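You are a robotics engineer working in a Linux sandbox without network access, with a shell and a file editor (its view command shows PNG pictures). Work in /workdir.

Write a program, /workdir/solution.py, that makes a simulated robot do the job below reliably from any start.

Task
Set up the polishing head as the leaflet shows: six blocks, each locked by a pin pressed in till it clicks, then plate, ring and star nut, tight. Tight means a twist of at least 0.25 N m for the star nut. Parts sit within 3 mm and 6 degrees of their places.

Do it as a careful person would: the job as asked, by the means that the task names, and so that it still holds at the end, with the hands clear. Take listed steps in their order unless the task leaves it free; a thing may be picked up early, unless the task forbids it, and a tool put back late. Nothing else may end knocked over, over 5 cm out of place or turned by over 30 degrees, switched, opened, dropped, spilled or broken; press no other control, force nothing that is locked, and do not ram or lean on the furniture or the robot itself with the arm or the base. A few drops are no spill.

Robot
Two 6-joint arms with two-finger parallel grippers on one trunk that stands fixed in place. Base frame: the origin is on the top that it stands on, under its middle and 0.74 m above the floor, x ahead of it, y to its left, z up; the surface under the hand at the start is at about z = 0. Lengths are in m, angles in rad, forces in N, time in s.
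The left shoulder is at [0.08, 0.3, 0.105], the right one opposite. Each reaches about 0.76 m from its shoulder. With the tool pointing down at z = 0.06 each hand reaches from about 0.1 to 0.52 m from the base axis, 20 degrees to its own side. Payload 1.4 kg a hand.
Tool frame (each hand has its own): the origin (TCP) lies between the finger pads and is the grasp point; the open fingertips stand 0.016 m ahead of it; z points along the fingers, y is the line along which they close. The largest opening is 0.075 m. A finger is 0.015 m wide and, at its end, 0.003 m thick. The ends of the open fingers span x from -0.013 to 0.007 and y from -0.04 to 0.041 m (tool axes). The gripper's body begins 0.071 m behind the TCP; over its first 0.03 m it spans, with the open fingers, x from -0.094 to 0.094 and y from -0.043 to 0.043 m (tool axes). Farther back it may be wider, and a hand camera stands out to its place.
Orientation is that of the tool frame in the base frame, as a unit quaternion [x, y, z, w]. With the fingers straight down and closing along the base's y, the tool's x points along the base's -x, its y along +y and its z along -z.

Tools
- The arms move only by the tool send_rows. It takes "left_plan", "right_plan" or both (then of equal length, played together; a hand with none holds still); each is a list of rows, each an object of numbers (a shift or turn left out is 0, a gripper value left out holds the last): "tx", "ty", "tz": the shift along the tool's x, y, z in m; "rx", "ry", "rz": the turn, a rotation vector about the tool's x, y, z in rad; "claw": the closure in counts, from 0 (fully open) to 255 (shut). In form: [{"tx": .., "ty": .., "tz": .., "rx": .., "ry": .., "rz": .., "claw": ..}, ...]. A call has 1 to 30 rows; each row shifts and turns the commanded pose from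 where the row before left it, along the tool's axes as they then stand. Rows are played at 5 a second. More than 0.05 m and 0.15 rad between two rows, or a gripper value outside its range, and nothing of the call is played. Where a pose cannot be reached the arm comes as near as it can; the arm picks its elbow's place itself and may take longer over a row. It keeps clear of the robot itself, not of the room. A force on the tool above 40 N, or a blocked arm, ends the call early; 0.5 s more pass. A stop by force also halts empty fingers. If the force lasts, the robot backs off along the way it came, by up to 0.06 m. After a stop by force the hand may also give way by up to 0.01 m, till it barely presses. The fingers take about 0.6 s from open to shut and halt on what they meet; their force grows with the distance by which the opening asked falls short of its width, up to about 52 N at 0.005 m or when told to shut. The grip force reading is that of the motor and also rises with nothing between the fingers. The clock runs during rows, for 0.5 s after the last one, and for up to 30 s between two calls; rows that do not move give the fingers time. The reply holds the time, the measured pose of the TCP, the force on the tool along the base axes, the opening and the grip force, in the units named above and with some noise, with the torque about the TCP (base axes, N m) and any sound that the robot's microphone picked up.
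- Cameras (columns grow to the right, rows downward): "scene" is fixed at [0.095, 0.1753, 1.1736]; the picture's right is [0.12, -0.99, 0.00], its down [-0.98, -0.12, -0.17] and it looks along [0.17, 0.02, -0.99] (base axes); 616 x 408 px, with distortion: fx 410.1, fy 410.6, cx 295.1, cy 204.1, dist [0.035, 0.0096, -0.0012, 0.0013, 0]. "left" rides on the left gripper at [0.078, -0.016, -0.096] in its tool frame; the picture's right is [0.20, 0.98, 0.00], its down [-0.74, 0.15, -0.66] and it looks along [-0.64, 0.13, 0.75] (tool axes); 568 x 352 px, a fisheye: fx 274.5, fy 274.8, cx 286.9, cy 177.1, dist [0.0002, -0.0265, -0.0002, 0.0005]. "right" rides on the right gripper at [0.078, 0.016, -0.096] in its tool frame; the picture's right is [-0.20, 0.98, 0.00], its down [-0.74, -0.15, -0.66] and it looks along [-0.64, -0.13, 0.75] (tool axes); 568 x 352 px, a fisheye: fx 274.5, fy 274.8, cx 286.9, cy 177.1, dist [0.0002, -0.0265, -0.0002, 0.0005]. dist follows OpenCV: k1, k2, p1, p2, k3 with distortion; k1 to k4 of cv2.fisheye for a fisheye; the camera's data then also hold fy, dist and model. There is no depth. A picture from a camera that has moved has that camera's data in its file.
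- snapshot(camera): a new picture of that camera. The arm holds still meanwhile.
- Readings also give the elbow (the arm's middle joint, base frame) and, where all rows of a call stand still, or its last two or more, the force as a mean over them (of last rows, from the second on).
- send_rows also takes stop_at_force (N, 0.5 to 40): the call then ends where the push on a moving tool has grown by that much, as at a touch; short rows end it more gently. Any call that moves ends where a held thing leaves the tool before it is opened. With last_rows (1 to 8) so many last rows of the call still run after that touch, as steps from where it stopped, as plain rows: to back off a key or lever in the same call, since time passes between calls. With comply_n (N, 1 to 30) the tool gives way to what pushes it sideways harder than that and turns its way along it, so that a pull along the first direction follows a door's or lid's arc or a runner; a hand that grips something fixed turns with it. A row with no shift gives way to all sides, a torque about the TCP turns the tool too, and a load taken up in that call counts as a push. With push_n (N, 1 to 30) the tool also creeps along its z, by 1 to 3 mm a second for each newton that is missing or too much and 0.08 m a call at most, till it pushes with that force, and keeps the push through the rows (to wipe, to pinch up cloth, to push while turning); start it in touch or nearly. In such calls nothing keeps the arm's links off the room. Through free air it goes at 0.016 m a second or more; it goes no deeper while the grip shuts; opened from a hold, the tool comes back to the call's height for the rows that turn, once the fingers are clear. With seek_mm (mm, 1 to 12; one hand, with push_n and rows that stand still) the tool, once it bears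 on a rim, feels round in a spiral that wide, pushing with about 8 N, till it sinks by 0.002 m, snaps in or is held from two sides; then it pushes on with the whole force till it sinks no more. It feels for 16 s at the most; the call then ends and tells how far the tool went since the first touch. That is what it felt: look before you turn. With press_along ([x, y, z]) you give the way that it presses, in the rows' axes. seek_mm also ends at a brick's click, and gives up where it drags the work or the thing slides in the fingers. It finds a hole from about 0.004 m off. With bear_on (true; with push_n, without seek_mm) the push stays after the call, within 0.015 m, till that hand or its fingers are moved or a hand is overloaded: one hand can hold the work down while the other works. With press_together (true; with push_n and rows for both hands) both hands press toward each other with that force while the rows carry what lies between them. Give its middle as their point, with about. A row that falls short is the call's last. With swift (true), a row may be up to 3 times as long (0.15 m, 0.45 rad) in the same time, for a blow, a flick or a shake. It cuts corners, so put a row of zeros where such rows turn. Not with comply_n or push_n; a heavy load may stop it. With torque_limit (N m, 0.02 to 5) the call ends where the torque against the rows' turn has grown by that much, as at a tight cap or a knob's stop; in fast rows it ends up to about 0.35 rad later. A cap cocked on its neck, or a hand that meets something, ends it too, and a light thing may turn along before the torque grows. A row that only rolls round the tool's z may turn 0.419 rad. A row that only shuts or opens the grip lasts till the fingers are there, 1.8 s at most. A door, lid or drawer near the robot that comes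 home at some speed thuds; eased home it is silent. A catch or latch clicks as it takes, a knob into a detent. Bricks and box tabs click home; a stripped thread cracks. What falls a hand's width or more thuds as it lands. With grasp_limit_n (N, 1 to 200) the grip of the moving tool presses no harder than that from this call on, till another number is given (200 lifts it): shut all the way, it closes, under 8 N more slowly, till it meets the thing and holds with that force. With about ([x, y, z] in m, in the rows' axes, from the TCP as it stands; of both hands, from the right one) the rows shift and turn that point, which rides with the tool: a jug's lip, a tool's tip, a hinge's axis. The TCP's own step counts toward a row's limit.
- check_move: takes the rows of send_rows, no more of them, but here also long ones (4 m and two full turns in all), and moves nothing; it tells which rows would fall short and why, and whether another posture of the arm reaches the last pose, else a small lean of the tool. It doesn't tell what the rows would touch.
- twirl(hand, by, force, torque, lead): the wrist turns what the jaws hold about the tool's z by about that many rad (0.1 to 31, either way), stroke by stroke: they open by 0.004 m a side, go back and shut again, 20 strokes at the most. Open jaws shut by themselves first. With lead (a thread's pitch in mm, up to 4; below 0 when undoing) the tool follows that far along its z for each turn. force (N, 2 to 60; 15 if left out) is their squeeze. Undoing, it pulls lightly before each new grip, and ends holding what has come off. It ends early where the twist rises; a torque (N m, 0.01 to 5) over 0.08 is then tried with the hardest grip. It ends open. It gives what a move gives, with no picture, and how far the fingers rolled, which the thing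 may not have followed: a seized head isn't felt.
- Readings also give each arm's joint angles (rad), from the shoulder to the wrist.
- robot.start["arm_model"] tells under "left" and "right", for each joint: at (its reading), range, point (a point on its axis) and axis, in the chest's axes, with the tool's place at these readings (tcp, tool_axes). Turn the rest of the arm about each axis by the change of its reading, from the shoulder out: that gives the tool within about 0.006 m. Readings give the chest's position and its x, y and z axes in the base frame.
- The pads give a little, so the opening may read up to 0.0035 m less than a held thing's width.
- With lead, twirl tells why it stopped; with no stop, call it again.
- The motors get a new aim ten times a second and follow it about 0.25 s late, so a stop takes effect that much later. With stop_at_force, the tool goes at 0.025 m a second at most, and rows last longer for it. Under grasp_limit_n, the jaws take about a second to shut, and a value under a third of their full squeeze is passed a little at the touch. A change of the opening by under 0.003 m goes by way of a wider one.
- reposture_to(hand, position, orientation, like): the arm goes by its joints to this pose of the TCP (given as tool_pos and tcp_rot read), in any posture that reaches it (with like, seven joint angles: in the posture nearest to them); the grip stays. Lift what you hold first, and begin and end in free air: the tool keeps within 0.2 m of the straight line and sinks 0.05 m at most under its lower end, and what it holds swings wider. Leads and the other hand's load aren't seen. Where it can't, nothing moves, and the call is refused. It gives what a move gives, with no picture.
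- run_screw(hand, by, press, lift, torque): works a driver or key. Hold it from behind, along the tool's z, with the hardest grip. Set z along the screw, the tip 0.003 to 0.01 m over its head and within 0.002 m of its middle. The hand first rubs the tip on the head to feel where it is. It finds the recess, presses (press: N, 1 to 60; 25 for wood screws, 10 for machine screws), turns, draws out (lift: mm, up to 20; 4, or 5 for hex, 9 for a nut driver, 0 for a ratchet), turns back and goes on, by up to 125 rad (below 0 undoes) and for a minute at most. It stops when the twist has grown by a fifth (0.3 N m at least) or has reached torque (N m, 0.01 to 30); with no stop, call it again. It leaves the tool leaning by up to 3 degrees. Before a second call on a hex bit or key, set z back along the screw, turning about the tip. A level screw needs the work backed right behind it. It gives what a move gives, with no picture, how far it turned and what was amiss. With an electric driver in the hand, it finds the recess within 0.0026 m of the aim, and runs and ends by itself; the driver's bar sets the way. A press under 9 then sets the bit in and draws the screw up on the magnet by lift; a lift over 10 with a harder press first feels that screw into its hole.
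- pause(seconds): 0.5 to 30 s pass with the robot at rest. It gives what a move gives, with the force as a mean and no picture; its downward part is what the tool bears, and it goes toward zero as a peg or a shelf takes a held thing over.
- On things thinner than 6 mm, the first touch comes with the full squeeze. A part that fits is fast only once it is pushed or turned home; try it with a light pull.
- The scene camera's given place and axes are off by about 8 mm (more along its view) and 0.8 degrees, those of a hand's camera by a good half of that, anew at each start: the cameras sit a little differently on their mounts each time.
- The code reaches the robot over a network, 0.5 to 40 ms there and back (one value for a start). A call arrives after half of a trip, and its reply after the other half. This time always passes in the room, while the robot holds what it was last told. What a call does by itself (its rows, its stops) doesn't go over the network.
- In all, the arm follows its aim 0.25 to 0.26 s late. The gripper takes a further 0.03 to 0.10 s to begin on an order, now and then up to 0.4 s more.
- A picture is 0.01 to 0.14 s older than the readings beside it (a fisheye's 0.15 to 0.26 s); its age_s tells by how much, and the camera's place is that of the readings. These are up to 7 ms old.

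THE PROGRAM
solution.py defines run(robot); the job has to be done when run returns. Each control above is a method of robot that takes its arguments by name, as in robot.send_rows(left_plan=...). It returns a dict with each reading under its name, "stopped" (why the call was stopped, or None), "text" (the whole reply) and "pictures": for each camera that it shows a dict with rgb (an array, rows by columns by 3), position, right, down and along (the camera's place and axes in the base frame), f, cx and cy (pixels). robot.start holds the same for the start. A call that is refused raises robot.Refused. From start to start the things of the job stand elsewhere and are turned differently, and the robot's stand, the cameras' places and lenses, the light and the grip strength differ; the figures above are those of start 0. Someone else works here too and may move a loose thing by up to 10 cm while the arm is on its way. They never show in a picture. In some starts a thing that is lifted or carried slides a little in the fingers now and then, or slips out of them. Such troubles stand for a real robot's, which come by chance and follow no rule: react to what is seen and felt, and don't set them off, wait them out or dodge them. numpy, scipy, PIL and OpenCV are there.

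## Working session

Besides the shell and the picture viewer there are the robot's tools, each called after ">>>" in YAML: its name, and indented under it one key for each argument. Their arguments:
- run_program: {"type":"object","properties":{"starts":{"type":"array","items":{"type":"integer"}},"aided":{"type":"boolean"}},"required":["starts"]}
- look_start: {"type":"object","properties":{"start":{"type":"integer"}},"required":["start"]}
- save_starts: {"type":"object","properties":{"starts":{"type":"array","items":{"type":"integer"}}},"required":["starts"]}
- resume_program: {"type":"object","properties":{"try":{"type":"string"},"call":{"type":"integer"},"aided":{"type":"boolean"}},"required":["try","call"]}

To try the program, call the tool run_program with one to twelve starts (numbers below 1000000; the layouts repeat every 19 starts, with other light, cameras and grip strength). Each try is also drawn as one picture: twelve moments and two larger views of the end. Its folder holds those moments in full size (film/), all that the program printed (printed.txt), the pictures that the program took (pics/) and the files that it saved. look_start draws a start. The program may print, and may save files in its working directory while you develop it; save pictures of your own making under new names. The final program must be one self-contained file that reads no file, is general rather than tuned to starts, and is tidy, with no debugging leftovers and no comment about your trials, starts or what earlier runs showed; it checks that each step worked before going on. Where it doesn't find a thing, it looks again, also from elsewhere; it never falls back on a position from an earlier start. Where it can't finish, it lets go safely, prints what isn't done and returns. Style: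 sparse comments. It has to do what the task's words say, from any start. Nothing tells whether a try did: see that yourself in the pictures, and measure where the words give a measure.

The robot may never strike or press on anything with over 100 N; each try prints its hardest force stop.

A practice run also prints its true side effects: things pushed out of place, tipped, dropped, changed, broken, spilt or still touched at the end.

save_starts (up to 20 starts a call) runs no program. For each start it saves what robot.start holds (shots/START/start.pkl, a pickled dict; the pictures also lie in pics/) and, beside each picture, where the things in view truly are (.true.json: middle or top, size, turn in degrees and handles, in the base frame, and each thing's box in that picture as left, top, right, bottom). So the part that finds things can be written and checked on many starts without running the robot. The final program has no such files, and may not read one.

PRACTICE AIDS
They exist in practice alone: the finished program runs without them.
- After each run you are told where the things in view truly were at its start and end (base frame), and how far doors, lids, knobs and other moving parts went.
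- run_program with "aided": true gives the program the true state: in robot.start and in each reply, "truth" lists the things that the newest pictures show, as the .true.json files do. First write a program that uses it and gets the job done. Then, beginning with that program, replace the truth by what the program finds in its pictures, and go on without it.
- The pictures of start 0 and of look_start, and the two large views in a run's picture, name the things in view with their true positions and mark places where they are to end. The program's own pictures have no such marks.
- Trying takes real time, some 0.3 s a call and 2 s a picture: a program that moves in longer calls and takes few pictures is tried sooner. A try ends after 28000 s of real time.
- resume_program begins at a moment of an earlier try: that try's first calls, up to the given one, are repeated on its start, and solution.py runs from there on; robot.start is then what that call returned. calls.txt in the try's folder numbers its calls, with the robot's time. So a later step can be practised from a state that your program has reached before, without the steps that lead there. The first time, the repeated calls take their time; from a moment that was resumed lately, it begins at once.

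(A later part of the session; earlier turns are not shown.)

```bash
cd /workdir && cat src/j_fit.py; cat dev/harness.py; cat build.py; cat runs/039_start43/printed.txt | head -60
```

```text
# ---------------------------------------------------------------- fitting

TIGHT = 0.5
POISE = {'pin': (-3, 4), 'plate': (2, 22), 'ring': (-3, 4)}


class Fitting:
    """One try at getting the held thing into its place."""

    def __init__(self, hands, arm, place):
        self.hands, self.scene, self.arm, self.thing = hands, hands.scene, arm, arm.held
        self.seat, self.heading = hands.bring(arm, place)
        self.rim = 0.0

    def aim(self, step):
        """The tool pose that puts the thing at this step from its seat."""
        return self.scene.head.pose @ self.seat @ step @ inv(self.thing.T)

    def off(self, point=np.zeros(3)):
        """Where a point of the thing is, from where it belongs, in the seat's axes."""
        return apply(inv(self.scene.head.pose @ self.seat) @ self.thing.pose, point) - point

    def above(self):
        return self.off()[2] - mouth(self.thing.kind) - self.rim

    def push(self, force, point=np.zeros(3)):
        return self.arm.bear((self.scene.head.pose @ self.seat)[:3, :3] @ force, apply(self.thing.T, point))

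    def rel(self, tag):  #DEV
        turn = upright([0, 0, 0], self.heading * (self.thing.kind != 'block'))  #DEV
        base = shift(0, 0, mouth(self.thing.kind) * (self.thing.kind != 'block'))  #DEV
        print('    ', tag, self.arm.robot.t, vec(untwist(inv(self.scene.head.pose @ self.seat @ base @ turn) @ self.thing.pose @ turn)))  #DEV

    def run(self, aside):
        kind = self.thing.kind
        if kind == 'block':
            return self.seat_block()
        if kind == 'nut':
            return self.start_nut(aside)
        if not self.enter(aside):
            return False
        self.lower()
        return self.above() < -2.5 * MM and self.lock() if kind == 'pin' else self.off()[2] < 5 * MM

    def seat_block(self):
        """Sets the block's narrow end down between the rails, slides it to the hub and lays it flat."""
        arm, inward = self.arm, np.array([-1.0, 0.0, 0.0])
        self.scene.look(arm)
        self.rel('seen')  #DEV
        arm.settle(self.aim(toe_down(22, 13, 14)), spread(1, 2, 1.15, 1), apply(self.thing.T, TOE))
        arm.glide(self.aim(toe_down(22, 2.5, 14)), 0.004, np.zeros(6), 1)
        self.rel('down')  #DEV
        if self.off(TOE)[2] > 5.5 * MM:
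            return False
        arm.glide(self.aim(toe_down(0, 2.5, 12)), 0.005, self.push(inward, TOE), 0)
        arm.glide(self.aim(toe_down(-0.7, 0.5, 6)), 0.003, self.push(inward, TOE), 0)
        arm.glide(self.aim(toe_down(-0.7, 0, 0)), 0.003, self.push(inward / 2, TOE) + self.push(-4 * UP))
        self.scene.look(arm)
        self.rel('flat')  #DEV
        return abs(self.off(TOE)[2]) < 3.5 * MM

    def poise(self, step, height, tolerance):
        """Brings the thing to where the shoulder alone can lower it by that height to this step."""
        foot = self.thing.T[:3, 3]
        self.arm.settle(shift(*-height * self.arm.arc(foot)) @ self.aim(step), tolerance, foot)

    def touch(self):
        """Lowers the thing till it bears on the mouth of its place, and notes how high that was felt."""
        for force in (3, 5):
            self.arm.sink(self.thing.T[:3, 3], max(self.above(), MM), force)
            self.rel('down')  #DEV
            if self.above() < 1.5 * MM:
                break
        self.rim = np.clip(self.above(), 0, 2.5 * MM)

    def enter(self, aside):
        """Slides a leaning round part over the mouth of its place till it catches, then sets it upright."""
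        arm, kind = self.arm, self.thing.kind
        step, along = functools.partial(at_mouth, kind, self.heading), rz(self.heading)[:, 0]
        ahead, height = POISE[kind]
        self.scene.look(arm)
        self.rel('hover')  #DEV
        arm.glide(self.aim(step(ahead, aside, height + 2)), 0.007)
        self.scene.look(arm)
        self.rel('seen')  #DEV
        if kind == 'plate':
            arm.settle(self.aim(step(ahead, aside, height)), spread(0.8, 2, 2, 6), self.thing.T[:3, 3], 3)
            self.rel('settled')  #DEV
            arm.glide(self.aim(step(ahead, aside, 15)), 0.004, np.zeros(6), 0)
            arm.glide(self.aim(step(-2, aside, 6)), 0.004, np.zeros(6), 0)
        else:
            self.poise(step(ahead, aside, 0), height * MM, spread(0.8, 2.5, 2, 6))
            self.rel('settled')  #DEV
        self.touch()
        for force in (1.5, 3):
            arm.glide(self.aim(step(2, aside, -0.5)), 0.002, self.push(force * along - 3 * UP), 1)
            self.rel('slid')  #DEV
            if self.off() @ along > 0 or self.above() < -1.5 * MM:
                break
        arm.glide(self.aim(step(0, 0, -3, 0)), 0.006, self.push(0.5 * along - 3 * UP))
        self.rel('upright')  #DEV
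        self.scene.look(arm)
        self.rel('seen')  #DEV
        return np.hypot(*self.off()[:2]) < 3.5 * MM and self.above() < -1.5 * MM

    def lower(self):
        for force in (3,) if self.thing.kind == 'pin' else (3, 6, 9):
            self.arm.glide(self.aim(np.eye(4)), 0.005, self.push(-force * UP))
            self.scene.look(self.arm)
            self.rel('lowered')  #DEV
            if self.off()[2] < 3.5 * MM:
                break

    def lock(self):
        """Presses the pin in till it clicks."""
        for force in (15, 21, 27):
            if not self.arm.snapped:
                self.arm.glide(self.aim(shift(*self.off()[:2])), 0.0012, self.push(-force * UP))
                self.rel(f'pressed {force} f{self.arm.force[2]:.0f}')  #DEV
        return self.arm.snapped

    def start_nut(self, aside):
        """Centres the nut on the stud, turns it by one stroke and tries with a light pull whether the thread has taken."""
        arm, top = self.arm, shift(aside * MM / 2, 0, mouth('nut'))
        self.scene.look(arm)
        arm.glide(self.aim(shift(0, 0, 6 * MM) @ top), 0.005)
        self.scene.look(arm)
        self.poise(top, 4 * MM, spread(0.5, 2, 1, 6))
        self.rel('settled')  #DEV
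        self.touch()
        arm.glide(self.aim(shift(0, 0, -MM) @ top @ screwed(STROKE)), 0.018, self.push(-4 * UP))
        self.rel('turned')  #DEV
        low = self.off()[2]
        arm.glide(shift(0, 0, 3 * MM) @ arm.pose, 0.002, self.push(2 * UP))
        self.rel('pulled')  #DEV
        return self.off()[2] < low + 2 * MM and np.hypot(*self.off()[:2]) < 3.5 * MM


class Tightening:
    """Runs the nut down stroke by stroke and pulls it tight."""

    def __init__(self, hands, arm, nut, grip):
        self.hands, self.scene, self.arm, self.nut, self.grip = hands, hands.scene, arm, nut, grip

    def turn(self, angle, step, **stops):
        """Turns the held nut; returns the angle that it went."""
        arm, before = self.arm, self.nut.pose
        axis = self.scene.head.pose @ shift(0, 0, (inv(self.scene.head.pose) @ before)[2, 3])
        arm.glide(axis @ screwed(angle) @ inv(axis) @ arm.pose, step, arm.bear(-1.5 * UP, PAD), **stops)
        print('    turn', arm.robot.t, round(angle / DEG), round(-yaw_of(inv(before) @ self.nut.pose) / DEG, 1), 'lag', (arm.command - arm.q) / DEG, arm.force, arm.reply[arm.hand + '_torque'])  #DEV
        return -yaw_of(inv(before) @ self.nut.pose)

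    def regrip(self):
        arm, nut = self.arm, self.nut
        self.hands.let_go(arm, self.scene.head, 0.02)
        nut.put(upright([0, 0, nut.T[2, 3]], yaw_of(nut.T)), spread(0.2, 0.7, 0.3, 6), self.scene.head)
        stance = self.hands.planner.stance(arm, nut, nut.pose, self.grip.T, arm.width)
        if stance is None:
            raise Trouble('no room to turn the nut')
        arm.glide(stance.T, 0.026)
        self.scene.look(arm)
        print('    nut at', vec(untwist(nut.T)), [(t['centre'], t['yaw']) for t in arm.robot.truth or [] if 'nut' in t['name']])  #DEV
        stance = self.hands.planner.stance(arm, nut, nut.pose, self.grip.T, arm.width, near=stance.T) or stance
        arm.settle(stance.T, spread(1.2, 1.5, 2, 5), PAD, 2)
        self.hands.grasp(arm, nut, self.grip)

    def tight(self):
        """Leans on the nut with the wrist. It is tight if it holds that twist without turning."""
        for _ in range(3):
            gone = self.turn(5 * DEG, 0.004)
            twist_read = self.arm.reply[self.arm.hand + '_torque'][2]
            if gone < 1.2 * DEG and twist_read > TIGHT:
                print(f'The star nut holds a twist of {twist_read:.2f} N m as read.')
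                return True
        return False

    def run(self):
        for _ in range(30):
            left = (inv(self.scene.head.pose @ places('nut')[0]) @ self.nut.pose)[2, 3]
            gone = self.turn(STROKE, 0.026 if left > 2.8 * MM else 0.007, torque_limit=0.25)
            if gone < STROKE - 15 * DEG and self.tight():
                return True
            self.regrip()
        return False
# ================================================================ development harness (not part of the final program)
import time, pickle, os, io, sys, traceback
np.set_printoptions(precision=2, suppress=True, linewidth=170)
class Logged:
    def __init__(s, robot, n=0):
        s._r = robot; s.start = robot.start; s.Refused = robot.Refused; s.n = n; s.log = [('start', {}, robot.start)]; s.t = robot.start.get('t', 0); s.truth = robot.start.get('truth'); s.wait = 0
    def __getattr__(s, name):
        def f(**kw):
            s.n += 1; t0 = time.time()
            try: r = getattr(s._r, name)(**kw)
            except s.Refused as e:
                s.log.append((name, kw, {'refused': str(e)})); print('REFUSED', name, e); raise
            s.wait += time.time() - t0
            q = dict(r); q['pictures'] = {c: {**p, 'rgb': cv2.imencode('.png', np.asarray(p['rgb']))[1]} for c, p in (r.get('pictures') or {}).items()}
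            s.log.append((name, kw, q)); s.t = r.get('t', s.t)
            if r.get('truth'): s.truth = r['truth']
            extra = [l for l in r['text'].split('\n') if not l.startswith(('left_', 'right_', 'chest', 't:', 'left joints allow', 'right joints allow', 'every row', 'truth'))]
            if extra and name not in ('snapshot', 'check_move'): print(f'  [{s.n}] {name}:', ' | '.join(extra)[:400])
            return r
        return f
class P_(pickle.Pickler):
    def persistent_id(s, o):
        if isinstance(o, Logged): return 'robot'
        if isinstance(o, type) and globals().get(o.__name__) is o and o.__name__ not in ('SimpleNamespace', 'Rotation', 'ConvexHull'): return 'c:' + o.__name__
def checkpoint(robot, state, tag=''):
    with open(f'state_{robot.n}.pkl', 'wb') as f: P_(f).dump(state)
    print(f'CHECKPOINT {robot.n} {tag} t={robot.t}')
def restore(robot, path):
    class U(pickle.Unpickler):
        def persistent_load(s, k): return robot if k == 'robot' else globals()[k[2:]]
    out = U(open(path, 'rb')).load(); hs = out[0] if isinstance(out, tuple) else out
    for a in hs.scene.arms.values():
        if not hasattr(a, 'aim'): a.aim = fk(a.command, a.hand)
        if not hasattr(a, 'grip'): a.grip = a.held and min(grips(a.held.kind), key=lambda g: g.cost); a.found_at = None
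        if not hasattr(a, 'drag'): a.drag = np.zeros((2, 6))
    for t in hs.scene.things:
        if vars(t).pop('fallen', False): t.rest = LYING
    return out
NAMES = {'polishing head': 'head', 'abrasive block': 'block', 'lock pin': 'pin', 'clamp plate': 'plate', 'water ring': 'ring', 'star nut': 'nut'}
def true_things(truth):
    return [(NAMES[t['name']], upright([*t['centre'][:2], t['foot_top_z'][0] + (DISC_TOP if t['name'] == 'polishing head' else 0)], t['yaw'] * DEG), t) for t in truth if t['name'] in NAMES]
def vec(x): return np.r_[x[:3] / MM, x[3:] / DEG].round(1)
def sketch(view, fits, name):
    s = 2; im = cv2.resize((255 * (view.rgb[..., ::-1] / 255) ** .8).astype(np.uint8), None, fx=s, fy=s, interpolation=cv2.INTER_CUBIC)
    for f in fits:
        if not hasattr(f, 'samples'): continue
        good = np.zeros(len(f.found), bool); good[np.flatnonzero(f.found)[abs(f.r) < .9]] = True
        for u, g in zip(view.project(apply(f.T, f.samples.X)), good): cv2.circle(im, tuple(((u + .5) * s - .5).round().astype(int).tolist()), 1, ((0, 255, 0) if f.good else (0, 255, 255)) if g else (255, 0, 255), -1)
    cv2.imwrite(name, im, [cv2.IMWRITE_JPEG_QUALITY, 88])
_look = Scene.look
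def look_(self, arm, view=None, *a, **k):
    view = view or self.picture(arm.hand); t0 = time.process_time()
    fits = _look(self, arm, view, *a, **k); sketch(view, fits.values(), f'fit_{self.robot.n:04d}.jpg')
    print(f'  [{self.robot.n}] look {arm.hand} {time.process_time() - t0:.1f}s', ' '.join(f"{t.kind[:2]}{self.things.index(t)}:{f.share:.2f}/{f.strain:.0f}{'' if f.good else '!'}" for t, f in fits.items() if f.seen > 10))
    return fits
Scene.look = look_
_print = print
def print(*a, **k):
    with open('notes.txt', 'a') as f: _print(*a, **k, file=f)
    if not QUIET or str(a[0]).startswith(('END', 'Traceback', 'Not done', 'Done', 'Trouble')): _print(*a, **k)
QUIET = False; LAST_STAGE = 99
def run(robot):
    robot = Logged(robot, RESUME[1] if RESUME else 0); t0 = time.time()
    try: main(robot)
    except Exception: print(traceback.format_exc())
    finally:
        pickle.dump(robot.log, open('log.pkl', 'wb')); print(f'END calls {robot.n} sim {robot.t} real {time.time() - t0:.0f} waiting {robot.wait:.0f}')
import sys, glob
src = ''.join(open(f).read().rstrip('\n') + '\n\n\n' for f in sorted(glob.glob('/workdir/src/[a-z]_*.py')))
src = ''.join(l for l in src.splitlines(True) if '#DEV' not in l or (len(sys.argv) > 1 and 'self.last' not in l)).rstrip('\n') + '\n'
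if len(sys.argv) > 1:
    resume = None
    if len(sys.argv) > 2: resume = (glob.glob(f'/workdir/runs/{sys.argv[2]}*')[0] + f'/state_{sys.argv[3]}.pkl', int(sys.argv[3]))
    src += f'\nRESUME = {resume!r}\n' + open('/workdir/dev/harness.py').read() + open('/workdir/dev/common.py').read() + open(f'/workdir/dev/{sys.argv[1]}.py').read()
compile(src, 's', 'exec'); open('/workdir/solution.py', 'w').write(src); print(len(src.splitlines()), 'lines')
A pin has to be looked for again.
Trouble: the pin has been moved.
A pin has to be looked for again.
Trouble: the pin has been moved.
A pin has to be looked for again.
Trouble: the pin has been moved.
A pin has to be looked for again.
Trouble: the pin has been moved.
A pin has to be looked for again.
Trouble: the pin has been moved.
A pin has to be looked for again.
Trouble: the pin has been moved.
A pin has to be looked for again.
Trouble: the pin has been moved.
A pin has to be looked for again.
A pin has to be looked for again.
Trouble: the pin has been moved.
A pin has to be looked for again.
Trouble: the pin has been moved.
Trouble: the pin was not gripped as planned.
A pin has to be looked for again.
Trouble: the pin has been moved.
A pin has to be looked for again.
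A pin has to be looked for again.
Trouble: the pin has been moved.
A pin has to be looked for again.
Trouble: the pin has been moved.
A pin has to be looked for again.
Trouble: the pin has been moved.
A pin has to be looked for again.
Trouble: the pin has been moved.
A pin has to be looked for again.
Trouble: the pin has been moved.
Not done: fitting the lock pins, fitting the clamp plate, fitting the water ring, fitting the star nut, tightening the star nut.
```

```bash
cd /workdir && ls runs/039_start43/pics | grep png | wc -l; ls runs/039_start43/pics | grep png | tail -70 | tr '\n' ' '; cat dev/crop.py; grep -n "snapshot" runs/039_start43/calls.txt | tail -80 | cut -c1-60 | tr '\n' ';'
```

```text
106
196_left.png 205_left.png 210_left.png 220_left.png 225_left.png 229_left.png 234_left.png 240_left.png 245_left.png 251_left.png 257_left.png 260_left.png 266_left.png 274_left.png 279_left.png 287_left.png 293_left.png 296_left.png 303_left.png 311_left.png 316_left.png 319_left.png 323_left.png 325_left.png 331_left.png 337_left.png 343_left.png 352_right.png 358_right.png 361_right.png 364_right.png 368_right.png 371_right.png 377_right.png 381_right.png 384_right.png 387_right.png 391_right.png 394_right.png 399_right.png 405_right.png 410_right.png 414_right.png 419_right.png 431_left.png 434_left.png 439_left.png 447_left.png 453_left.png 455_left.png 460_left.png 462_left.png 468_left.png 475_right.png 480_right.png 483_right.png 486_right.png 492_right.png 499_right.png 504_right.png 506_right.png 512_right.png 514_right.png 520_right.png 524_right.png 530_right.png 533_right.png 536_right.png 539_right.png 543_right.png """crop.py run size cols n:x,y ...  (x, y in the doubled picture; raw picture with r prefix)"""
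import sys,cv2,numpy as np,glob,pickle
d=glob.glob(f'/workdir/runs/{sys.argv[1]}')[0]; S=int(sys.argv[2]); C=int(sys.argv[3]); ims=[]
for a in sys.argv[4:]:
    n,_,xy=a.partition(':'); im=cv2.imread(f'{d}/fit_{int(n):04d}.jpg')
    if xy:
        x,y=map(int,xy.split(',')); im=cv2.copyMakeBorder(im,S,S,S,S,0)[y+S//2:y+S//2+S,x+S//2:x+S//2+S]; im=cv2.resize(im,(1200//C,1200//C),interpolation=cv2.INTER_CUBIC)
    else: im=cv2.resize(im,(1200//C,1200//C*352//568),interpolation=cv2.INTER_AREA)
    cv2.putText(im,n,(5,18),0,.6,(255,255,255),2); ims.append(im)
while len(ims)%C: ims.append(ims[0]*0)
cv2.imwrite('/workdir/v/a.png',np.vstack([np.hstack(ims[i:i+C]) for i in range(0,len(ims),C)]))
109:109 185.7 s snapshot;116:116 196.5 s snapshot;121:121 202.0 s snapshot;126:126 211.8 s snapshot;132:132 217.3 s snapshot;139:139 229.7 s snapshot;144:144 234.1 s snapshot;152:152 246.0 s snapshot;157:157 251.5 s snapshot;160:160 256.5 s snapshot;166:166 263.3 s snapshot;174:174 276.4 s snapshot;179:179 280.7 s snapshot;188:188 293.8 s snapshot;193:193 299.8 s snapshot;196:196 306.3 s snapshot;201:201 311.2 s snapshot;206:206 321.4 s snapshot;211:211 325.6 s snapshot;217:217 334.6 s snapshot;222:222 339.5 s snapshot;225:225 343.4 s snapshot;231:231 349.9 s snapshot;238:238 361.8 s snapshot;243:243 366.0 s snapshot;251:251 377.9 s snapshot;256:256 382.8 s snapshot;259:259 399.6 s snapshot;265:265 405.8 s snapshot;273:273 418.5 s snapshot;278:278 422.9 s snapshot;280:280 426.2 s snapshot;284:284 432.4 s snapshot;286:286 434.5 s snapshot;292:292 441.7 s snapshot;297:297 461.5 s snapshot;303:303 467.5 s snapshot;311:311 502.5 s snapshot;316:316 512.2 s snapshot;319:319 525.9 s snapshot;322:322 531.9 s snapshot;325:325 545.6 s snapshot;328:328 559.6 s snapshot;334:334 565.5 s snapshot;337:337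 572.7 s snapshot;340:340 587.3 s snapshot;343:343 593.8 s snapshot;346:346 607.8 s snapshot;349:349 626.5 s snapshot;354:354 631.1 s snapshot;359:359 643.0 s snapshot;364:364 662.9 s snapshot;367:367 683.4 s snapshot;372:372 688.5 s snapshot;383:383 720.6 s snapshot;386:386 737.4 s snapshot;391:391 743.9 s snapshot;399:399 756.0 s snapshot;404:404 760.2 s snapshot;406:406 763.3 s snapshot;411:411 770.5 s snapshot;413:413 772.3 s snapshot;419:419 778.8 s snapshot;425:425 802.5 s snapshot;430:430 813.9 s snapshot;433:433 828.9 s snapshot;436:436 842.8 s snapshot;441:441 848.6 s snapshot;448:448 859.8 s snapshot;453:453 864.3 s snapshot;455:455 867.2 s snapshot;461:461 876.8 s snapshot;463:463 879.1 s snapshot;469:469 886.0 s snapshot;472:472 900.9 s snapshot;478:478 907.0 s snapshot;481:481 914.8 s snapshot;484:484 928.0 s snapshot;487:487 936.0 s snapshot;490:490 949.3 s snapshot;
```

```bash
cd /workdir && cat src/a_geometry.py src/d_estimate.py; cat dev/common.py dev/x20.py dev/replay.py
```

```text
"""Sets up the polishing head: six blocks, six lock pins, clamp plate, water ring and star nut."""
import contextlib
import functools
import itertools
from types import SimpleNamespace

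import cv2
import numpy as np
from scipy.optimize import least_squares, linear_sum_assignment
from scipy.spatial import ConvexHull
from scipy.spatial.transform import Rotation

MM = 0.001
DEG = np.pi / 180
UP = np.array([0.0, 0.0, 1.0])
DOWN = np.diag([-1.0, 1.0, -1.0])


# ---------------------------------------------------------------- poses

def rx(a):
    c, s = np.cos(a), np.sin(a)
    return np.array([[1, 0, 0], [0, c, -s], [0, s, c]])


def ry(a):
    c, s = np.cos(a), np.sin(a)
    return np.array([[c, 0, s], [0, 1, 0], [-s, 0, c]])


def rz(a):
    c, s = np.cos(a), np.sin(a)
    return np.array([[c, -s, 0], [s, c, 0], [0, 0, 1]])


def rot(v):
    return cv2.Rodrigues(np.array(v, float))[0]


def rotvec(R):
    s = np.array([R[2, 1] - R[1, 2], R[0, 2] - R[2, 0], R[1, 0] - R[0, 1]]) / 2
    sine, cosine = np.linalg.norm(s), (np.trace(R) - 1) / 2
    if cosine < -0.9:
        return Rotation.from_matrix(R).as_rotvec()
    return s * (np.arctan2(sine, cosine) / sine if sine > 1e-12 else 1.0)


def frame(R, p):
    T = np.eye(4)
    T[:3, :3], T[:3, 3] = R, p
    return T


def shift(x=0.0, y=0.0, z=0.0):
    return frame(np.eye(3), [x, y, z])


def upright(p, yaw=0.0):
    return frame(rz(yaw), p)


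def inv(T):
    return frame(T[:3, :3].T, -T[:3, :3].T @ T[:3, 3])


def apply(T, X):
    return np.asarray(X) @ T[:3, :3].T + T[:3, 3]


def twist(x):
    return frame(rot(x[3:]), x[:3])


def untwist(T):
    return np.r_[T[:3, 3], rotvec(T[:3, :3])]


def adjoint(T):
    R, A = T[:3, :3], np.zeros((6, 6))
    A[:3, :3], A[3:, 3:], A[:3, 3:] = R, R, np.cross(T[:3, 3], R.T).T
    return A


def between(A, B, share):
    return frame(A[:3, :3] @ rot(share * rotvec(A[:3, :3].T @ B[:3, :3])), A[:3, 3] + share * (B[:3, 3] - A[:3, 3]))


def unit(v):
    return v / (np.linalg.norm(v, axis=-1, keepdims=True) + 1e-12)


def wrap(a, period=2 * np.pi):
    return (a + period / 2) % period - period / 2


def yaw_of(T):
    return np.arctan2(T[1, 0] - T[0, 1], T[0, 0] + T[1, 1])


def lean_of(T):
    return np.arccos(np.clip(T[2, 2], -1, 1))


def apart(A, B):
    return np.linalg.norm(A[:2, 3] - B[:2, 3])


def tool(p, yaw, tilt=0.0, roll=0.0):
    """Tool pose with the fingers down, the camera looking along yaw and the fingers swung ahead by tilt."""
    return frame(rz(yaw) @ rx(roll) @ ry(-tilt) @ DOWN, p)


# ---------------------------------------------------------------- arm kinematics

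SIDE = {'left': 1.0, 'right': -1.0}
UPPER_ARM, FOREARM, WRIST_DROP, ELBOW_BEND = 0.264, 0.2522, 0.074, 0.2403
WRIST_TO_TCP = np.array([0.044, 0.0, 0.1662])
LOW = np.array([-2.58, -1.53, 0.035, -1.535, -1.535, -2.059])
HIGH = np.array([2.58, 2.05, 3.05, 1.535, 1.535, 2.059])


def arm_base(hand):
    return np.array([0.06, 0.3 * SIDE[hand], 0.105])


def chain(q, hand):
    """Shoulder, elbow, forearm end, wrist centre and the tool pose."""
    A = rz(q[0])
    shoulder = arm_base(hand) + 0.02 * A[:, 0]
    elbow = shoulder + UPPER_ARM * A @ ry(q[1])[:, 2]
    end = elbow + FOREARM * A @ ry(q[1] + q[2] - ELBOW_BEND)[:, 2]
    A = A @ ry(q[1] + q[2] + q[3] - np.pi)
    wrist = end - WRIST_DROP * A[:, 2]
    R = A @ rx(q[4]) @ rz(q[5]) @ DOWN
    return shoulder, elbow, end, wrist, frame(R, wrist + R @ WRIST_TO_TCP)


def fk(q, hand):
    return chain(q, hand)[4]


def joint_twists(q, hand):
    """How the tool moves in its own frame for each joint's turn."""
    back = inv(fk(q, hand))
    return np.array([untwist(back @ fk(q + step, hand)) for step in 1e-5 * np.eye(6)]).T / 1e-5


def ik(T, hand):
    """Joint angles for a tool pose or a stack of them; not a number where there are none."""
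    R = T[..., :3, :3]
    x, y, z = np.moveaxis(T[..., :3, 3] - R @ WRIST_TO_TCP - arm_base(hand), -1, 0)
    pan = np.arctan2(y, x)
    c, s = np.cos(pan), np.sin(pan)
    across = c[..., None] * R[..., 1, :] - s[..., None] * R[..., 0, :]
    pitch = np.arctan2(-c * R[..., 0, 2] - s * R[..., 1, 2], -R[..., 2, 2])
    x, z = np.hypot(x, y) - 0.02 + WRIST_DROP * np.sin(pitch), z + WRIST_DROP * np.cos(pitch)
    c = (x * x + z * z - UPPER_ARM ** 2 - FOREARM ** 2) / (2 * UPPER_ARM * FOREARM)
    bend = np.arccos(np.where(abs(c) > 1, np.nan, c))
    lift = np.arctan2(x, z) - np.arctan2(FOREARM * np.sin(bend), UPPER_ARM + FOREARM * c)
    elbow = bend + ELBOW_BEND
    return np.stack([pan, lift, elbow, pitch + np.pi - lift - elbow, np.arcsin(np.clip(across[..., 2], -1, 1)),
                     np.arctan2(-across[..., 0], across[..., 1])], -1)
# ---------------------------------------------------------------- what is known, and how well

def spread(sideways, height, lean, yaw):
    """Six deviations of a pose from mm and degrees."""
    return np.array([sideways * MM, sideways * MM, height * MM, lean * DEG, lean * DEG, yaw * DEG])


class Estimate:
    """One Kalman filter over the errors of the arms, the cameras and the things."""

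    def __init__(self):
        self.P, self.nodes = np.zeros((0, 0)), []

    def add(self, node, deviations):
        node.estimate, node.span = self, slice(len(self.P), len(self.P) + len(deviations))
        self.P = np.pad(self.P, (0, len(deviations)))
        self.nodes.append(node)
        self.loosen(node.span, deviations)

    def loosen(self, span, deviations, keep=1.0):
        """Keeps that share of these errors and adds new ones, given one by one or as the columns of a matrix."""
        errors = np.diag(deviations) if np.ndim(deviations) == 1 else deviations
        self.P[span] *= keep
        self.P[:, span] *= keep
        self.P[span, span] += errors @ errors.T

    def state(self):
        return self.P.copy(), [dict(vars(node)) for node in self.nodes]

    def restore(self, state):
        self.P = state[0].copy()
        for node, values in zip(self.nodes, state[1]):
            vars(node).update(values)

    def update(self, H, info, pull, certain=True):
        PH = self.P @ H.T
        gain = PH @ np.linalg.inv(np.eye(len(H)) + info @ H @ PH)
        step = gain @ pull
        if certain:
            self.P -= gain @ info @ PH.T
            self.P = (self.P + self.P.T) / 2
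        for node in self.nodes:
            node.nudge(step[node.span])


class Body:
    """Something whose pose is estimated, lying on the table or riding on a parent."""

    place, rest = None, STANDING

    def __init__(self, estimate, T, deviations, parent=None, kind=None):
        self.T, self.parent, self.kind = T, parent, kind
        estimate.add(self, deviations)

    @property
    def fallen(self):
        return lean_of(self.rest) > 20 * DEG

    @property
    def lying(self):
        return lean_of(self.rest) > 70 * DEG

    @property
    def pose(self):
        return self.T if self.parent is None else self.parent.pose @ self.T

    @property
    def pieces(self):
        return finger_pieces(round(self.parent.width, 4)) if self.kind == 'fingers' else SHAPES[self.kind]

    def carried(self):
        if self.parent is None:
            return np.zeros((6, len(self.estimate.P)))
        return adjoint(inv(self.T)) @ self.parent.jacobian()

    def jacobian(self):
        J = self.carried()
        J[:, self.span] += np.eye(6)
        return J

    def nudge(self, step):
        self.T = self.T @ twist(step)

    def loosen(self, deviations, keep=1.0):
        self.estimate.loosen(self.span, adjoint(inv(self.rest)) * deviations, keep)

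    def put(self, T, deviations, parent=None):
        self.T, self.parent = T, parent
        self.loosen(deviations, keep=0.0)

    def attach(self, parent):
        pose, J, A = self.pose, self.jacobian(), np.eye(len(self.estimate.P))
        self.T, self.parent = pose if parent is None else inv(parent.pose) @ pose, parent
        A[self.span] = J - self.carried()
        self.estimate.P = A @ self.estimate.P @ A.T
def main(robot):
    (restore(robot, RESUME[0]) if RESUME else Job(robot)).run()
QUIET = True
"""replay.py run checkpoint upto [first call of the log]: runs the present code on the logged replies"""
import sys, os, glob, pickle, subprocess
import numpy as np, cv2
run, cp, upto = sys.argv[1], int(sys.argv[2]), int(sys.argv[3]); first = int(sys.argv[4]) if len(sys.argv) > 4 else 0
d = glob.glob(f'/workdir/runs/{run}')[0]
src = ''.join(open(f).read() + '\n\n' for f in sorted(glob.glob('/workdir/src/[a-z]_*.py')))
src = ''.join(l for l in src.splitlines(True) if 'self.last' not in l) + 'RESUME=None\n' + open('/workdir/dev/harness.py').read().replace("def checkpoint(", "def checkpoint(*a): pass\ndef checkpoint_(") + open('/workdir/dev/common.py').read()
os.makedirs('/tmp/replay', exist_ok=True); os.chdir('/tmp/replay'); exec(compile(src, 'solution', 'exec'))
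L = pickle.load(open(d + '/log.pkl', 'rb'))
class Stop(BaseException): pass
class Fake:
    class Refused(Exception): pass
    start = L[0][2]; k = cp - first
    def __getattr__(s, name):
        def f(**kw):
            s.k += 1
            if s.k + first > upto: raise Stop()
            n, _, r = L[s.k]
            if n != name:
                _print('diverged at', s.k + first, n, name)
                j = next((j for j in range(s.k, s.k + 3) if L[j][0] == name), None)
                if j is None: s.k -= 1; j = next(j for j in range(s.k, 0, -1) if L[j][0] == name)
                else: s.k = j
                r = L[j][2]
            if 'refused' in r: raise s.Refused(r['refused'])
            return {**r, 'pictures': {c: {**p, 'rgb': cv2.imdecode(p['rgb'], -1)} for c, p in r['pictures'].items()}}
        return f
robot = Logged(Fake(), cp)
try: job = restore(robot, f'{d}/state_{cp}.pkl') if cp else Job(robot); job.run()
except Stop: pass
```

```bash
cd /workdir && cat > dev/mont.py <<'E'
"""mont.py run cols n n n ...: raw pictures of a plain run"""
import sys,cv2,numpy as np,glob
d=glob.glob(f'/workdir/runs/{sys.argv[1]}')[0]; C=int(sys.argv[2]); ims=[]
for n in sys.argv[3:]:
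    im=cv2.imread(glob.glob(f'{d}/pics/{int(n):03d}_*.png')[0]); im=cv2.resize(im,(1500//C,1500//C*352//568),interpolation=cv2.INTER_AREA)
    cv2.putText(im,n,(5,18),0,.6,(0,255,255),2); ims.append(im)
while len(ims)%C: ims.append(ims[0]*0)
cv2.imwrite('/workdir/v/a.png',np.vstack([np.hstack(ims[i:i+C]) for i in range(0,len(ims),C)]))
E
python3 dev/mont.py 039_start43 3 337 343 352 358 361 364 368 371 377 381 384 387; ls runs/039_start43; head -c 600 runs/039_start43/pics/358_right.json
```

```text
calls.txt
film
film.png
pics
printed.txt
solution.py
{"position": [0.3466, -0.16, 0.3464], "right": [0.9785, -0.1866, 0.0874], "down": [-0.203, -0.9462, 0.2522], "along": [0.0357, -0.2645, -0.9638], "f": 274.5, "cx": 286.9, "cy": 177.1, "fy": 274.8, "dist": [0.0002, -0.0265, -0.0002, 0.0005], "model": "fisheye", "age_s": 0.192}
```

View /workdir/v/a.png

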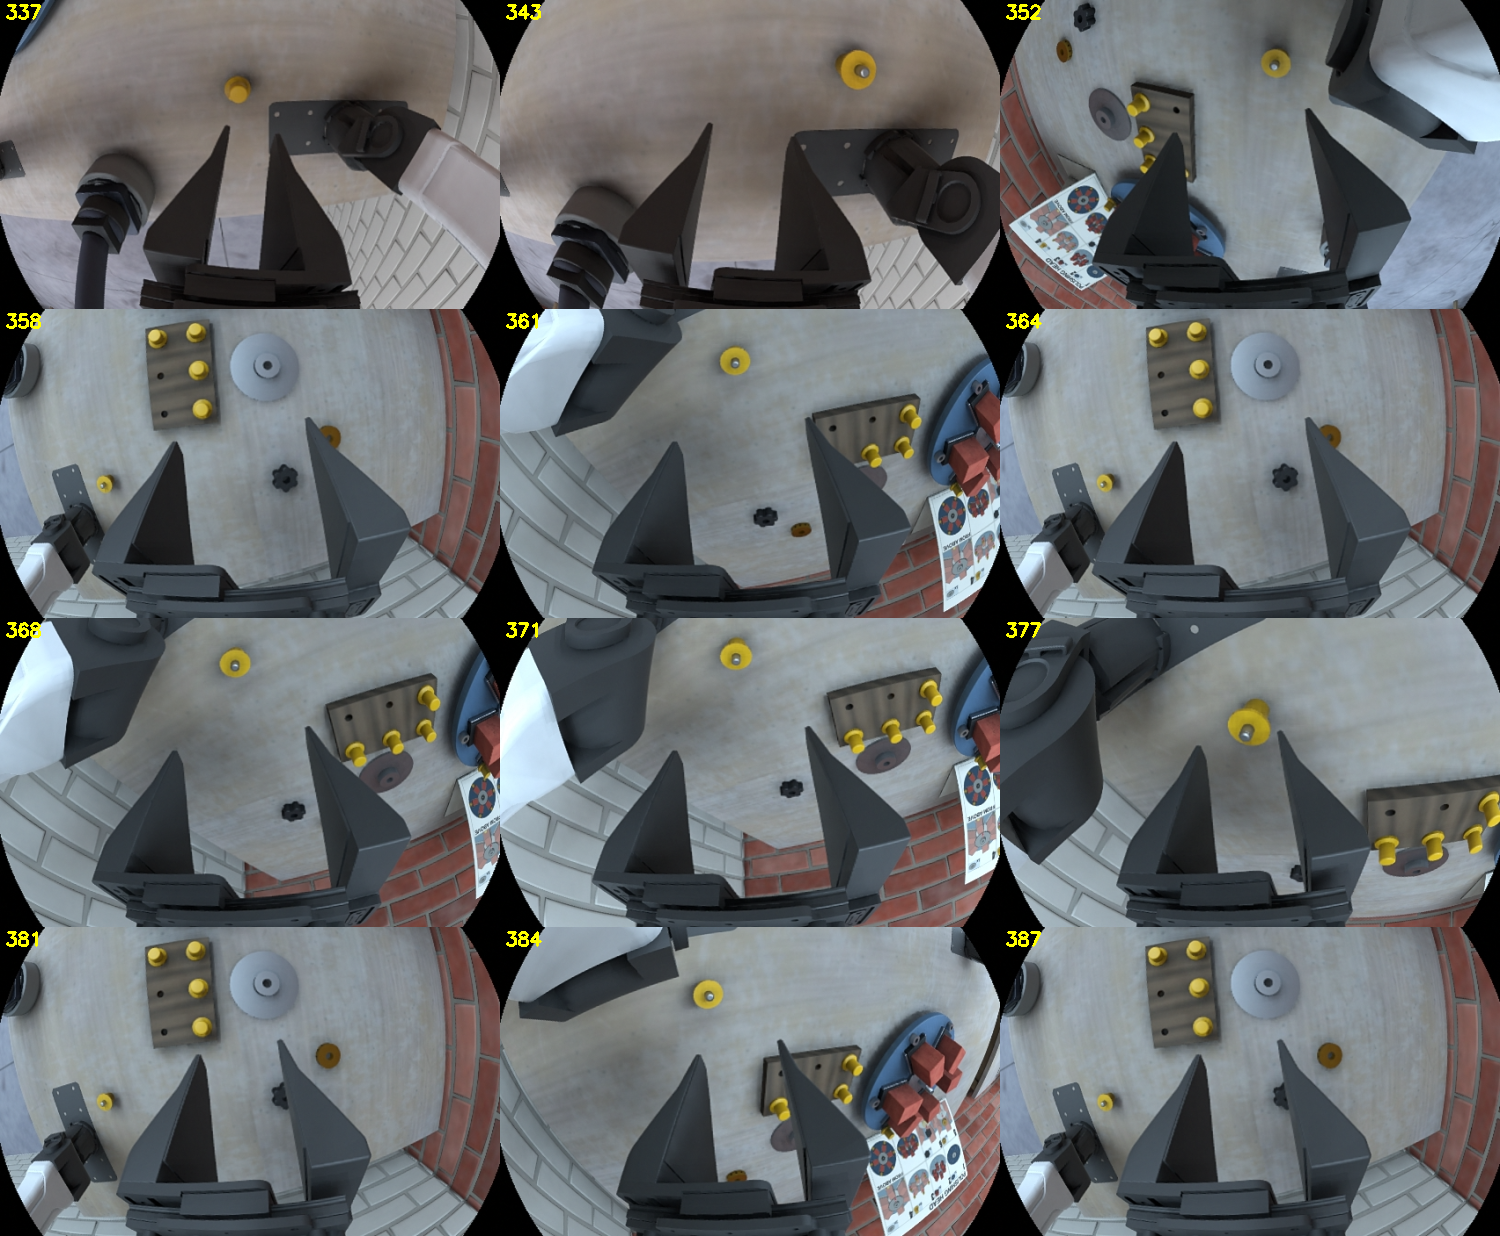

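```bash
cd /workdir && python3 dev/mont.py 039_start43 3 293 296 303 311 316 319 323 325 331 337 343 377; sed -n 255,312p runs/039_start43/calls.txt | cut -c1-110; cat src/c_shapes.py
```

```text
255 382.8 s send_rows
256 382.8 s snapshot
257 396.4 s check_move
258 399.5 s send_rows
259 399.6 s snapshot
260 401.3 s send_rows
261 401.3 s check_move
262 404.0 s send_rows
263 404.1 s check_move
264 405.8 s send_rows
265 405.8 s snapshot
266 408.2 s send_rows
267 409.5 s send_rows
268 410.9 s send_rows
269 412.2 s send_rows
270 413.3 s send_rows
271 413.4 s check_move
272 418.5 s send_rows
273 418.5 s snapshot
274 419.1 s check_move
275 421.2 s send_rows
276 421.2 s check_move
277 422.9 s send_rows
278 422.9 s snapshot
279 426.2 s send_rows
280 426.2 s snapshot
281 428.2 s send_rows
282 429.7 s send_rows
283 432.4 s send_rows
284 432.4 s snapshot
285 434.5 s send_rows
286 434.5 s snapshot
287 437.1 s send_rows
288 438.1 s send_rows
289 439.4 s send_rows
290 439.4 s check_move
291 441.7 s send_rows
292 441.7 s snapshot
293 454.1 s check_move
294 460.6 s send_rows
295 460.6 s check_move
296 461.5 s send_rows
297 461.5 s snapshot
298 463.1 s send_rows
299 463.1 s check_move
300 465.6 s send_rows
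301 465.6 s check_move
302 467.5 s send_rows
303 467.5 s snapshot
304 483.2 s check_move
305 489.7 s send_rows
306 489.7 s check_move
307 495.4 s send_rows
308 496.1 s reposture_to
309 496.2 s check_move
310 502.5 s send_rows
311 502.5 s snapshot
312 503.6 s check_move
# ---------------------------------------------------------------- shapes (given in mm)

DISC_TOP, DISC_RADIUS, SLOT_RADIUS, SOCKET_RADIUS = 31.5 * MM, 143 * MM, 82 * MM, 129.74 * MM
SOCKET_TOP, STUD_TOP, PEG_LENGTH = 11.26 * MM, 47.3 * MM, 9.07 * MM
HOLDER_HALF, PIN_IN_HOLDER = np.array([75, 46]) * MM, 4.7 * MM
# On the table a pin stands on its peg, leans on peg and flange, or lies on flange and knob.
STANDING, LEANING, LYING = np.eye(4), frame(ry(42.2 * DEG), [0, 0, 2.35 * MM]), frame(ry(102.5 * DEG), [0, 0, 15.7 * MM])


def turned(profile, sides=32, at=(0, 0)):
    a = np.arange(sides) * 2 * np.pi / sides
    return np.vstack([np.c_[at[0] + r * np.cos(a), at[1] + r * np.sin(a), np.full(sides, z)] for r, z in profile]) * MM


def wedge(x0, w0, x1, w1, z0, z1):
    return np.array([[x, s * w, z] for x, w in ((x0, w0), (x1, w1)) for s in (-1, 1) for z in (z0, z1)]) * MM


def bore(radius, z, at=(0, 0)):
    return Piece(turned([(radius, z - 0.01), (radius, z)], 24, at), 'black', hole=True)


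def head_pieces():
    pieces = [Piece(turned([(143, -10), (143, 0)], 120), 'blue', 0),
              Piece(turned([(43.33, 0), (43.33, 7.41)], 60), 'steel', 7.41 * MM),
              Piece(turned([(5.9, 0), (5.9, 47.3)], 12))]
    for k in range(6):
        A = upright([0, 0, 0], k * np.pi / 3)
        at = 129.74 * A[:2, 0]
        pieces += [Piece(turned([(9.02, 0), (9.02, 11.26)], 32, at), 'steel', SOCKET_TOP), bore(4.0, 11.26, at)]
        for side in (-1, 1):
            rail = [[x, side * y + w, z] for x, y in ((52.17, 21.18), (117.88, 27.23))
                    for w in (-1.78, 1.78) for z in (0, 8.76)]
            pieces.append(Piece(apply(A, np.array(rail) * MM), 'steel', 8.76 * MM))
    return pieces


def nut_pieces():
    lobe = [(5.9, 0), (5.9, 15.2), (5.2, 15.9)]
    lobes = [Piece(turned(lobe, 20, 15 * rz(k * np.pi / 3)[:2, 0]), 'black') for k in range(6)]
    return [Piece(turned([(16.05, 0), (16.05, 16)], 48), 'black'), bore(6.27, 16)] + lobes


SHAPES = {
    'head': head_pieces(),
    'block': [Piece(wedge(-38, 17.78, 38, 24.67, 0, 10.24), 'black'),
              Piece(wedge(-27.7, 18.1, 27.7, 21.1, 10.24, 57.25), 'red')],
    'pin': [Piece(turned([(3.5, 0), (3.5, 9.07)], 12)), Piece(turned([(13.5, 9.07), (13.5, 11.67), (8.93, 14)]), 'yellow'),
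            Piece(turned([(8.93, 14), (8.9, 30.7), (8.06, 32.66), (6.1, 33.5)]), 'yellow')],
    'plate': [Piece(turned([(51, 0), (51, 3.5)], 64), 'any'), Piece(turned([(18, 3.5), (18, 16)])), bore(6.45, 16)],
    'ring': [Piece(turned([(19.8, 0), (19.8, 10.9)], 48), 'amber'), bore(6.2, 10.9)],
    'nut': nut_pieces(),
    'holder': [Piece(wedge(-75, 46, 75, 46, 0, 14), 'black')],
}

# One finger, level by level from its tip: z, back edge, inner face and outer face. Its front edge is straight.
FINGER = [(13.4, -3.5, -0.65, 1.95), (6.5, -12.1, -0.25, 3.3), (-3.8, -22.2, 0.35, 4.3),
          (-41, -55.4, 2.5, 19.75), (-71, -94, 2.5, 32)]


def finger_levels(width, side):
    return np.array([[[x, side * (width / MM / 2 + y), z] for x, y in
                      ((6.3 + z / 64, inner), (6.3 + z / 64, outer), (back, 0.4 * inner + 0.6 * outer), (back, inner))]
                     for z, back, inner, outer in FINGER]) * MM


@functools.cache
def finger_pieces(width):
    pieces = [Piece(wedge(-94, 60, 8, 60, -101, -60))]
    for side in (-1, 1):
        levels = finger_levels(width, side)
        pieces += [Piece(np.vstack(levels[k:k + 2]), 'black', -39 * MM) for k in range(len(levels) - 1)]
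    return pieces


def box_points(low, high, spacing):
    axes = [np.linspace(a, b, int((b - a) / spacing) + 2) for a, b in zip(low, high)]
    X = np.array(list(itertools.product(*axes)))
    return X[((X == low) | (X == high)).any(1)] * MM


@functools.cache
def hand_points(hand, width):
    """Points all over the fingers, the gripper's body, its camera and the wrist, in the tool's frame."""
    points = [box_points((-94, -45, -101), (8, 45, -65), 18), box_points((-80, -36, -260), (-8, 36, -101), 40),
              box_points((60, -17, -130), (96, 17, -78), 16) - [0, 16 * MM * SIDE[hand], 0]]
    for side in (-1, 1):
        levels = finger_levels(width, side)
        levels[0, :, 2] = 15 * MM
        for low, high in zip(levels, levels[1:]):
            for share in np.linspace(0, 1, int((low[0, 2] - high[0, 2]) / (5 * MM)) + 1, endpoint=False):
                ring = low + share * (high - low)
                points.append(np.linspace(ring[1], ring[2], int((ring[1, 0] - ring[2, 0]) / (10 * MM)) + 2))
                points.append(ring[[0, 3]])
    return np.vstack(points)


@functools.cache
def load_points(kind):
    points = []
    for piece in SHAPES[kind]:
        corners = piece.points[::1 if len(piece.points) < 10 else 3]
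        pairs = itertools.combinations(corners, 2) if len(corners) == 8 else []
        points += [corners] + [np.linspace(a, b, 8) for a, b in pairs]
    return np.vstack(points)
```

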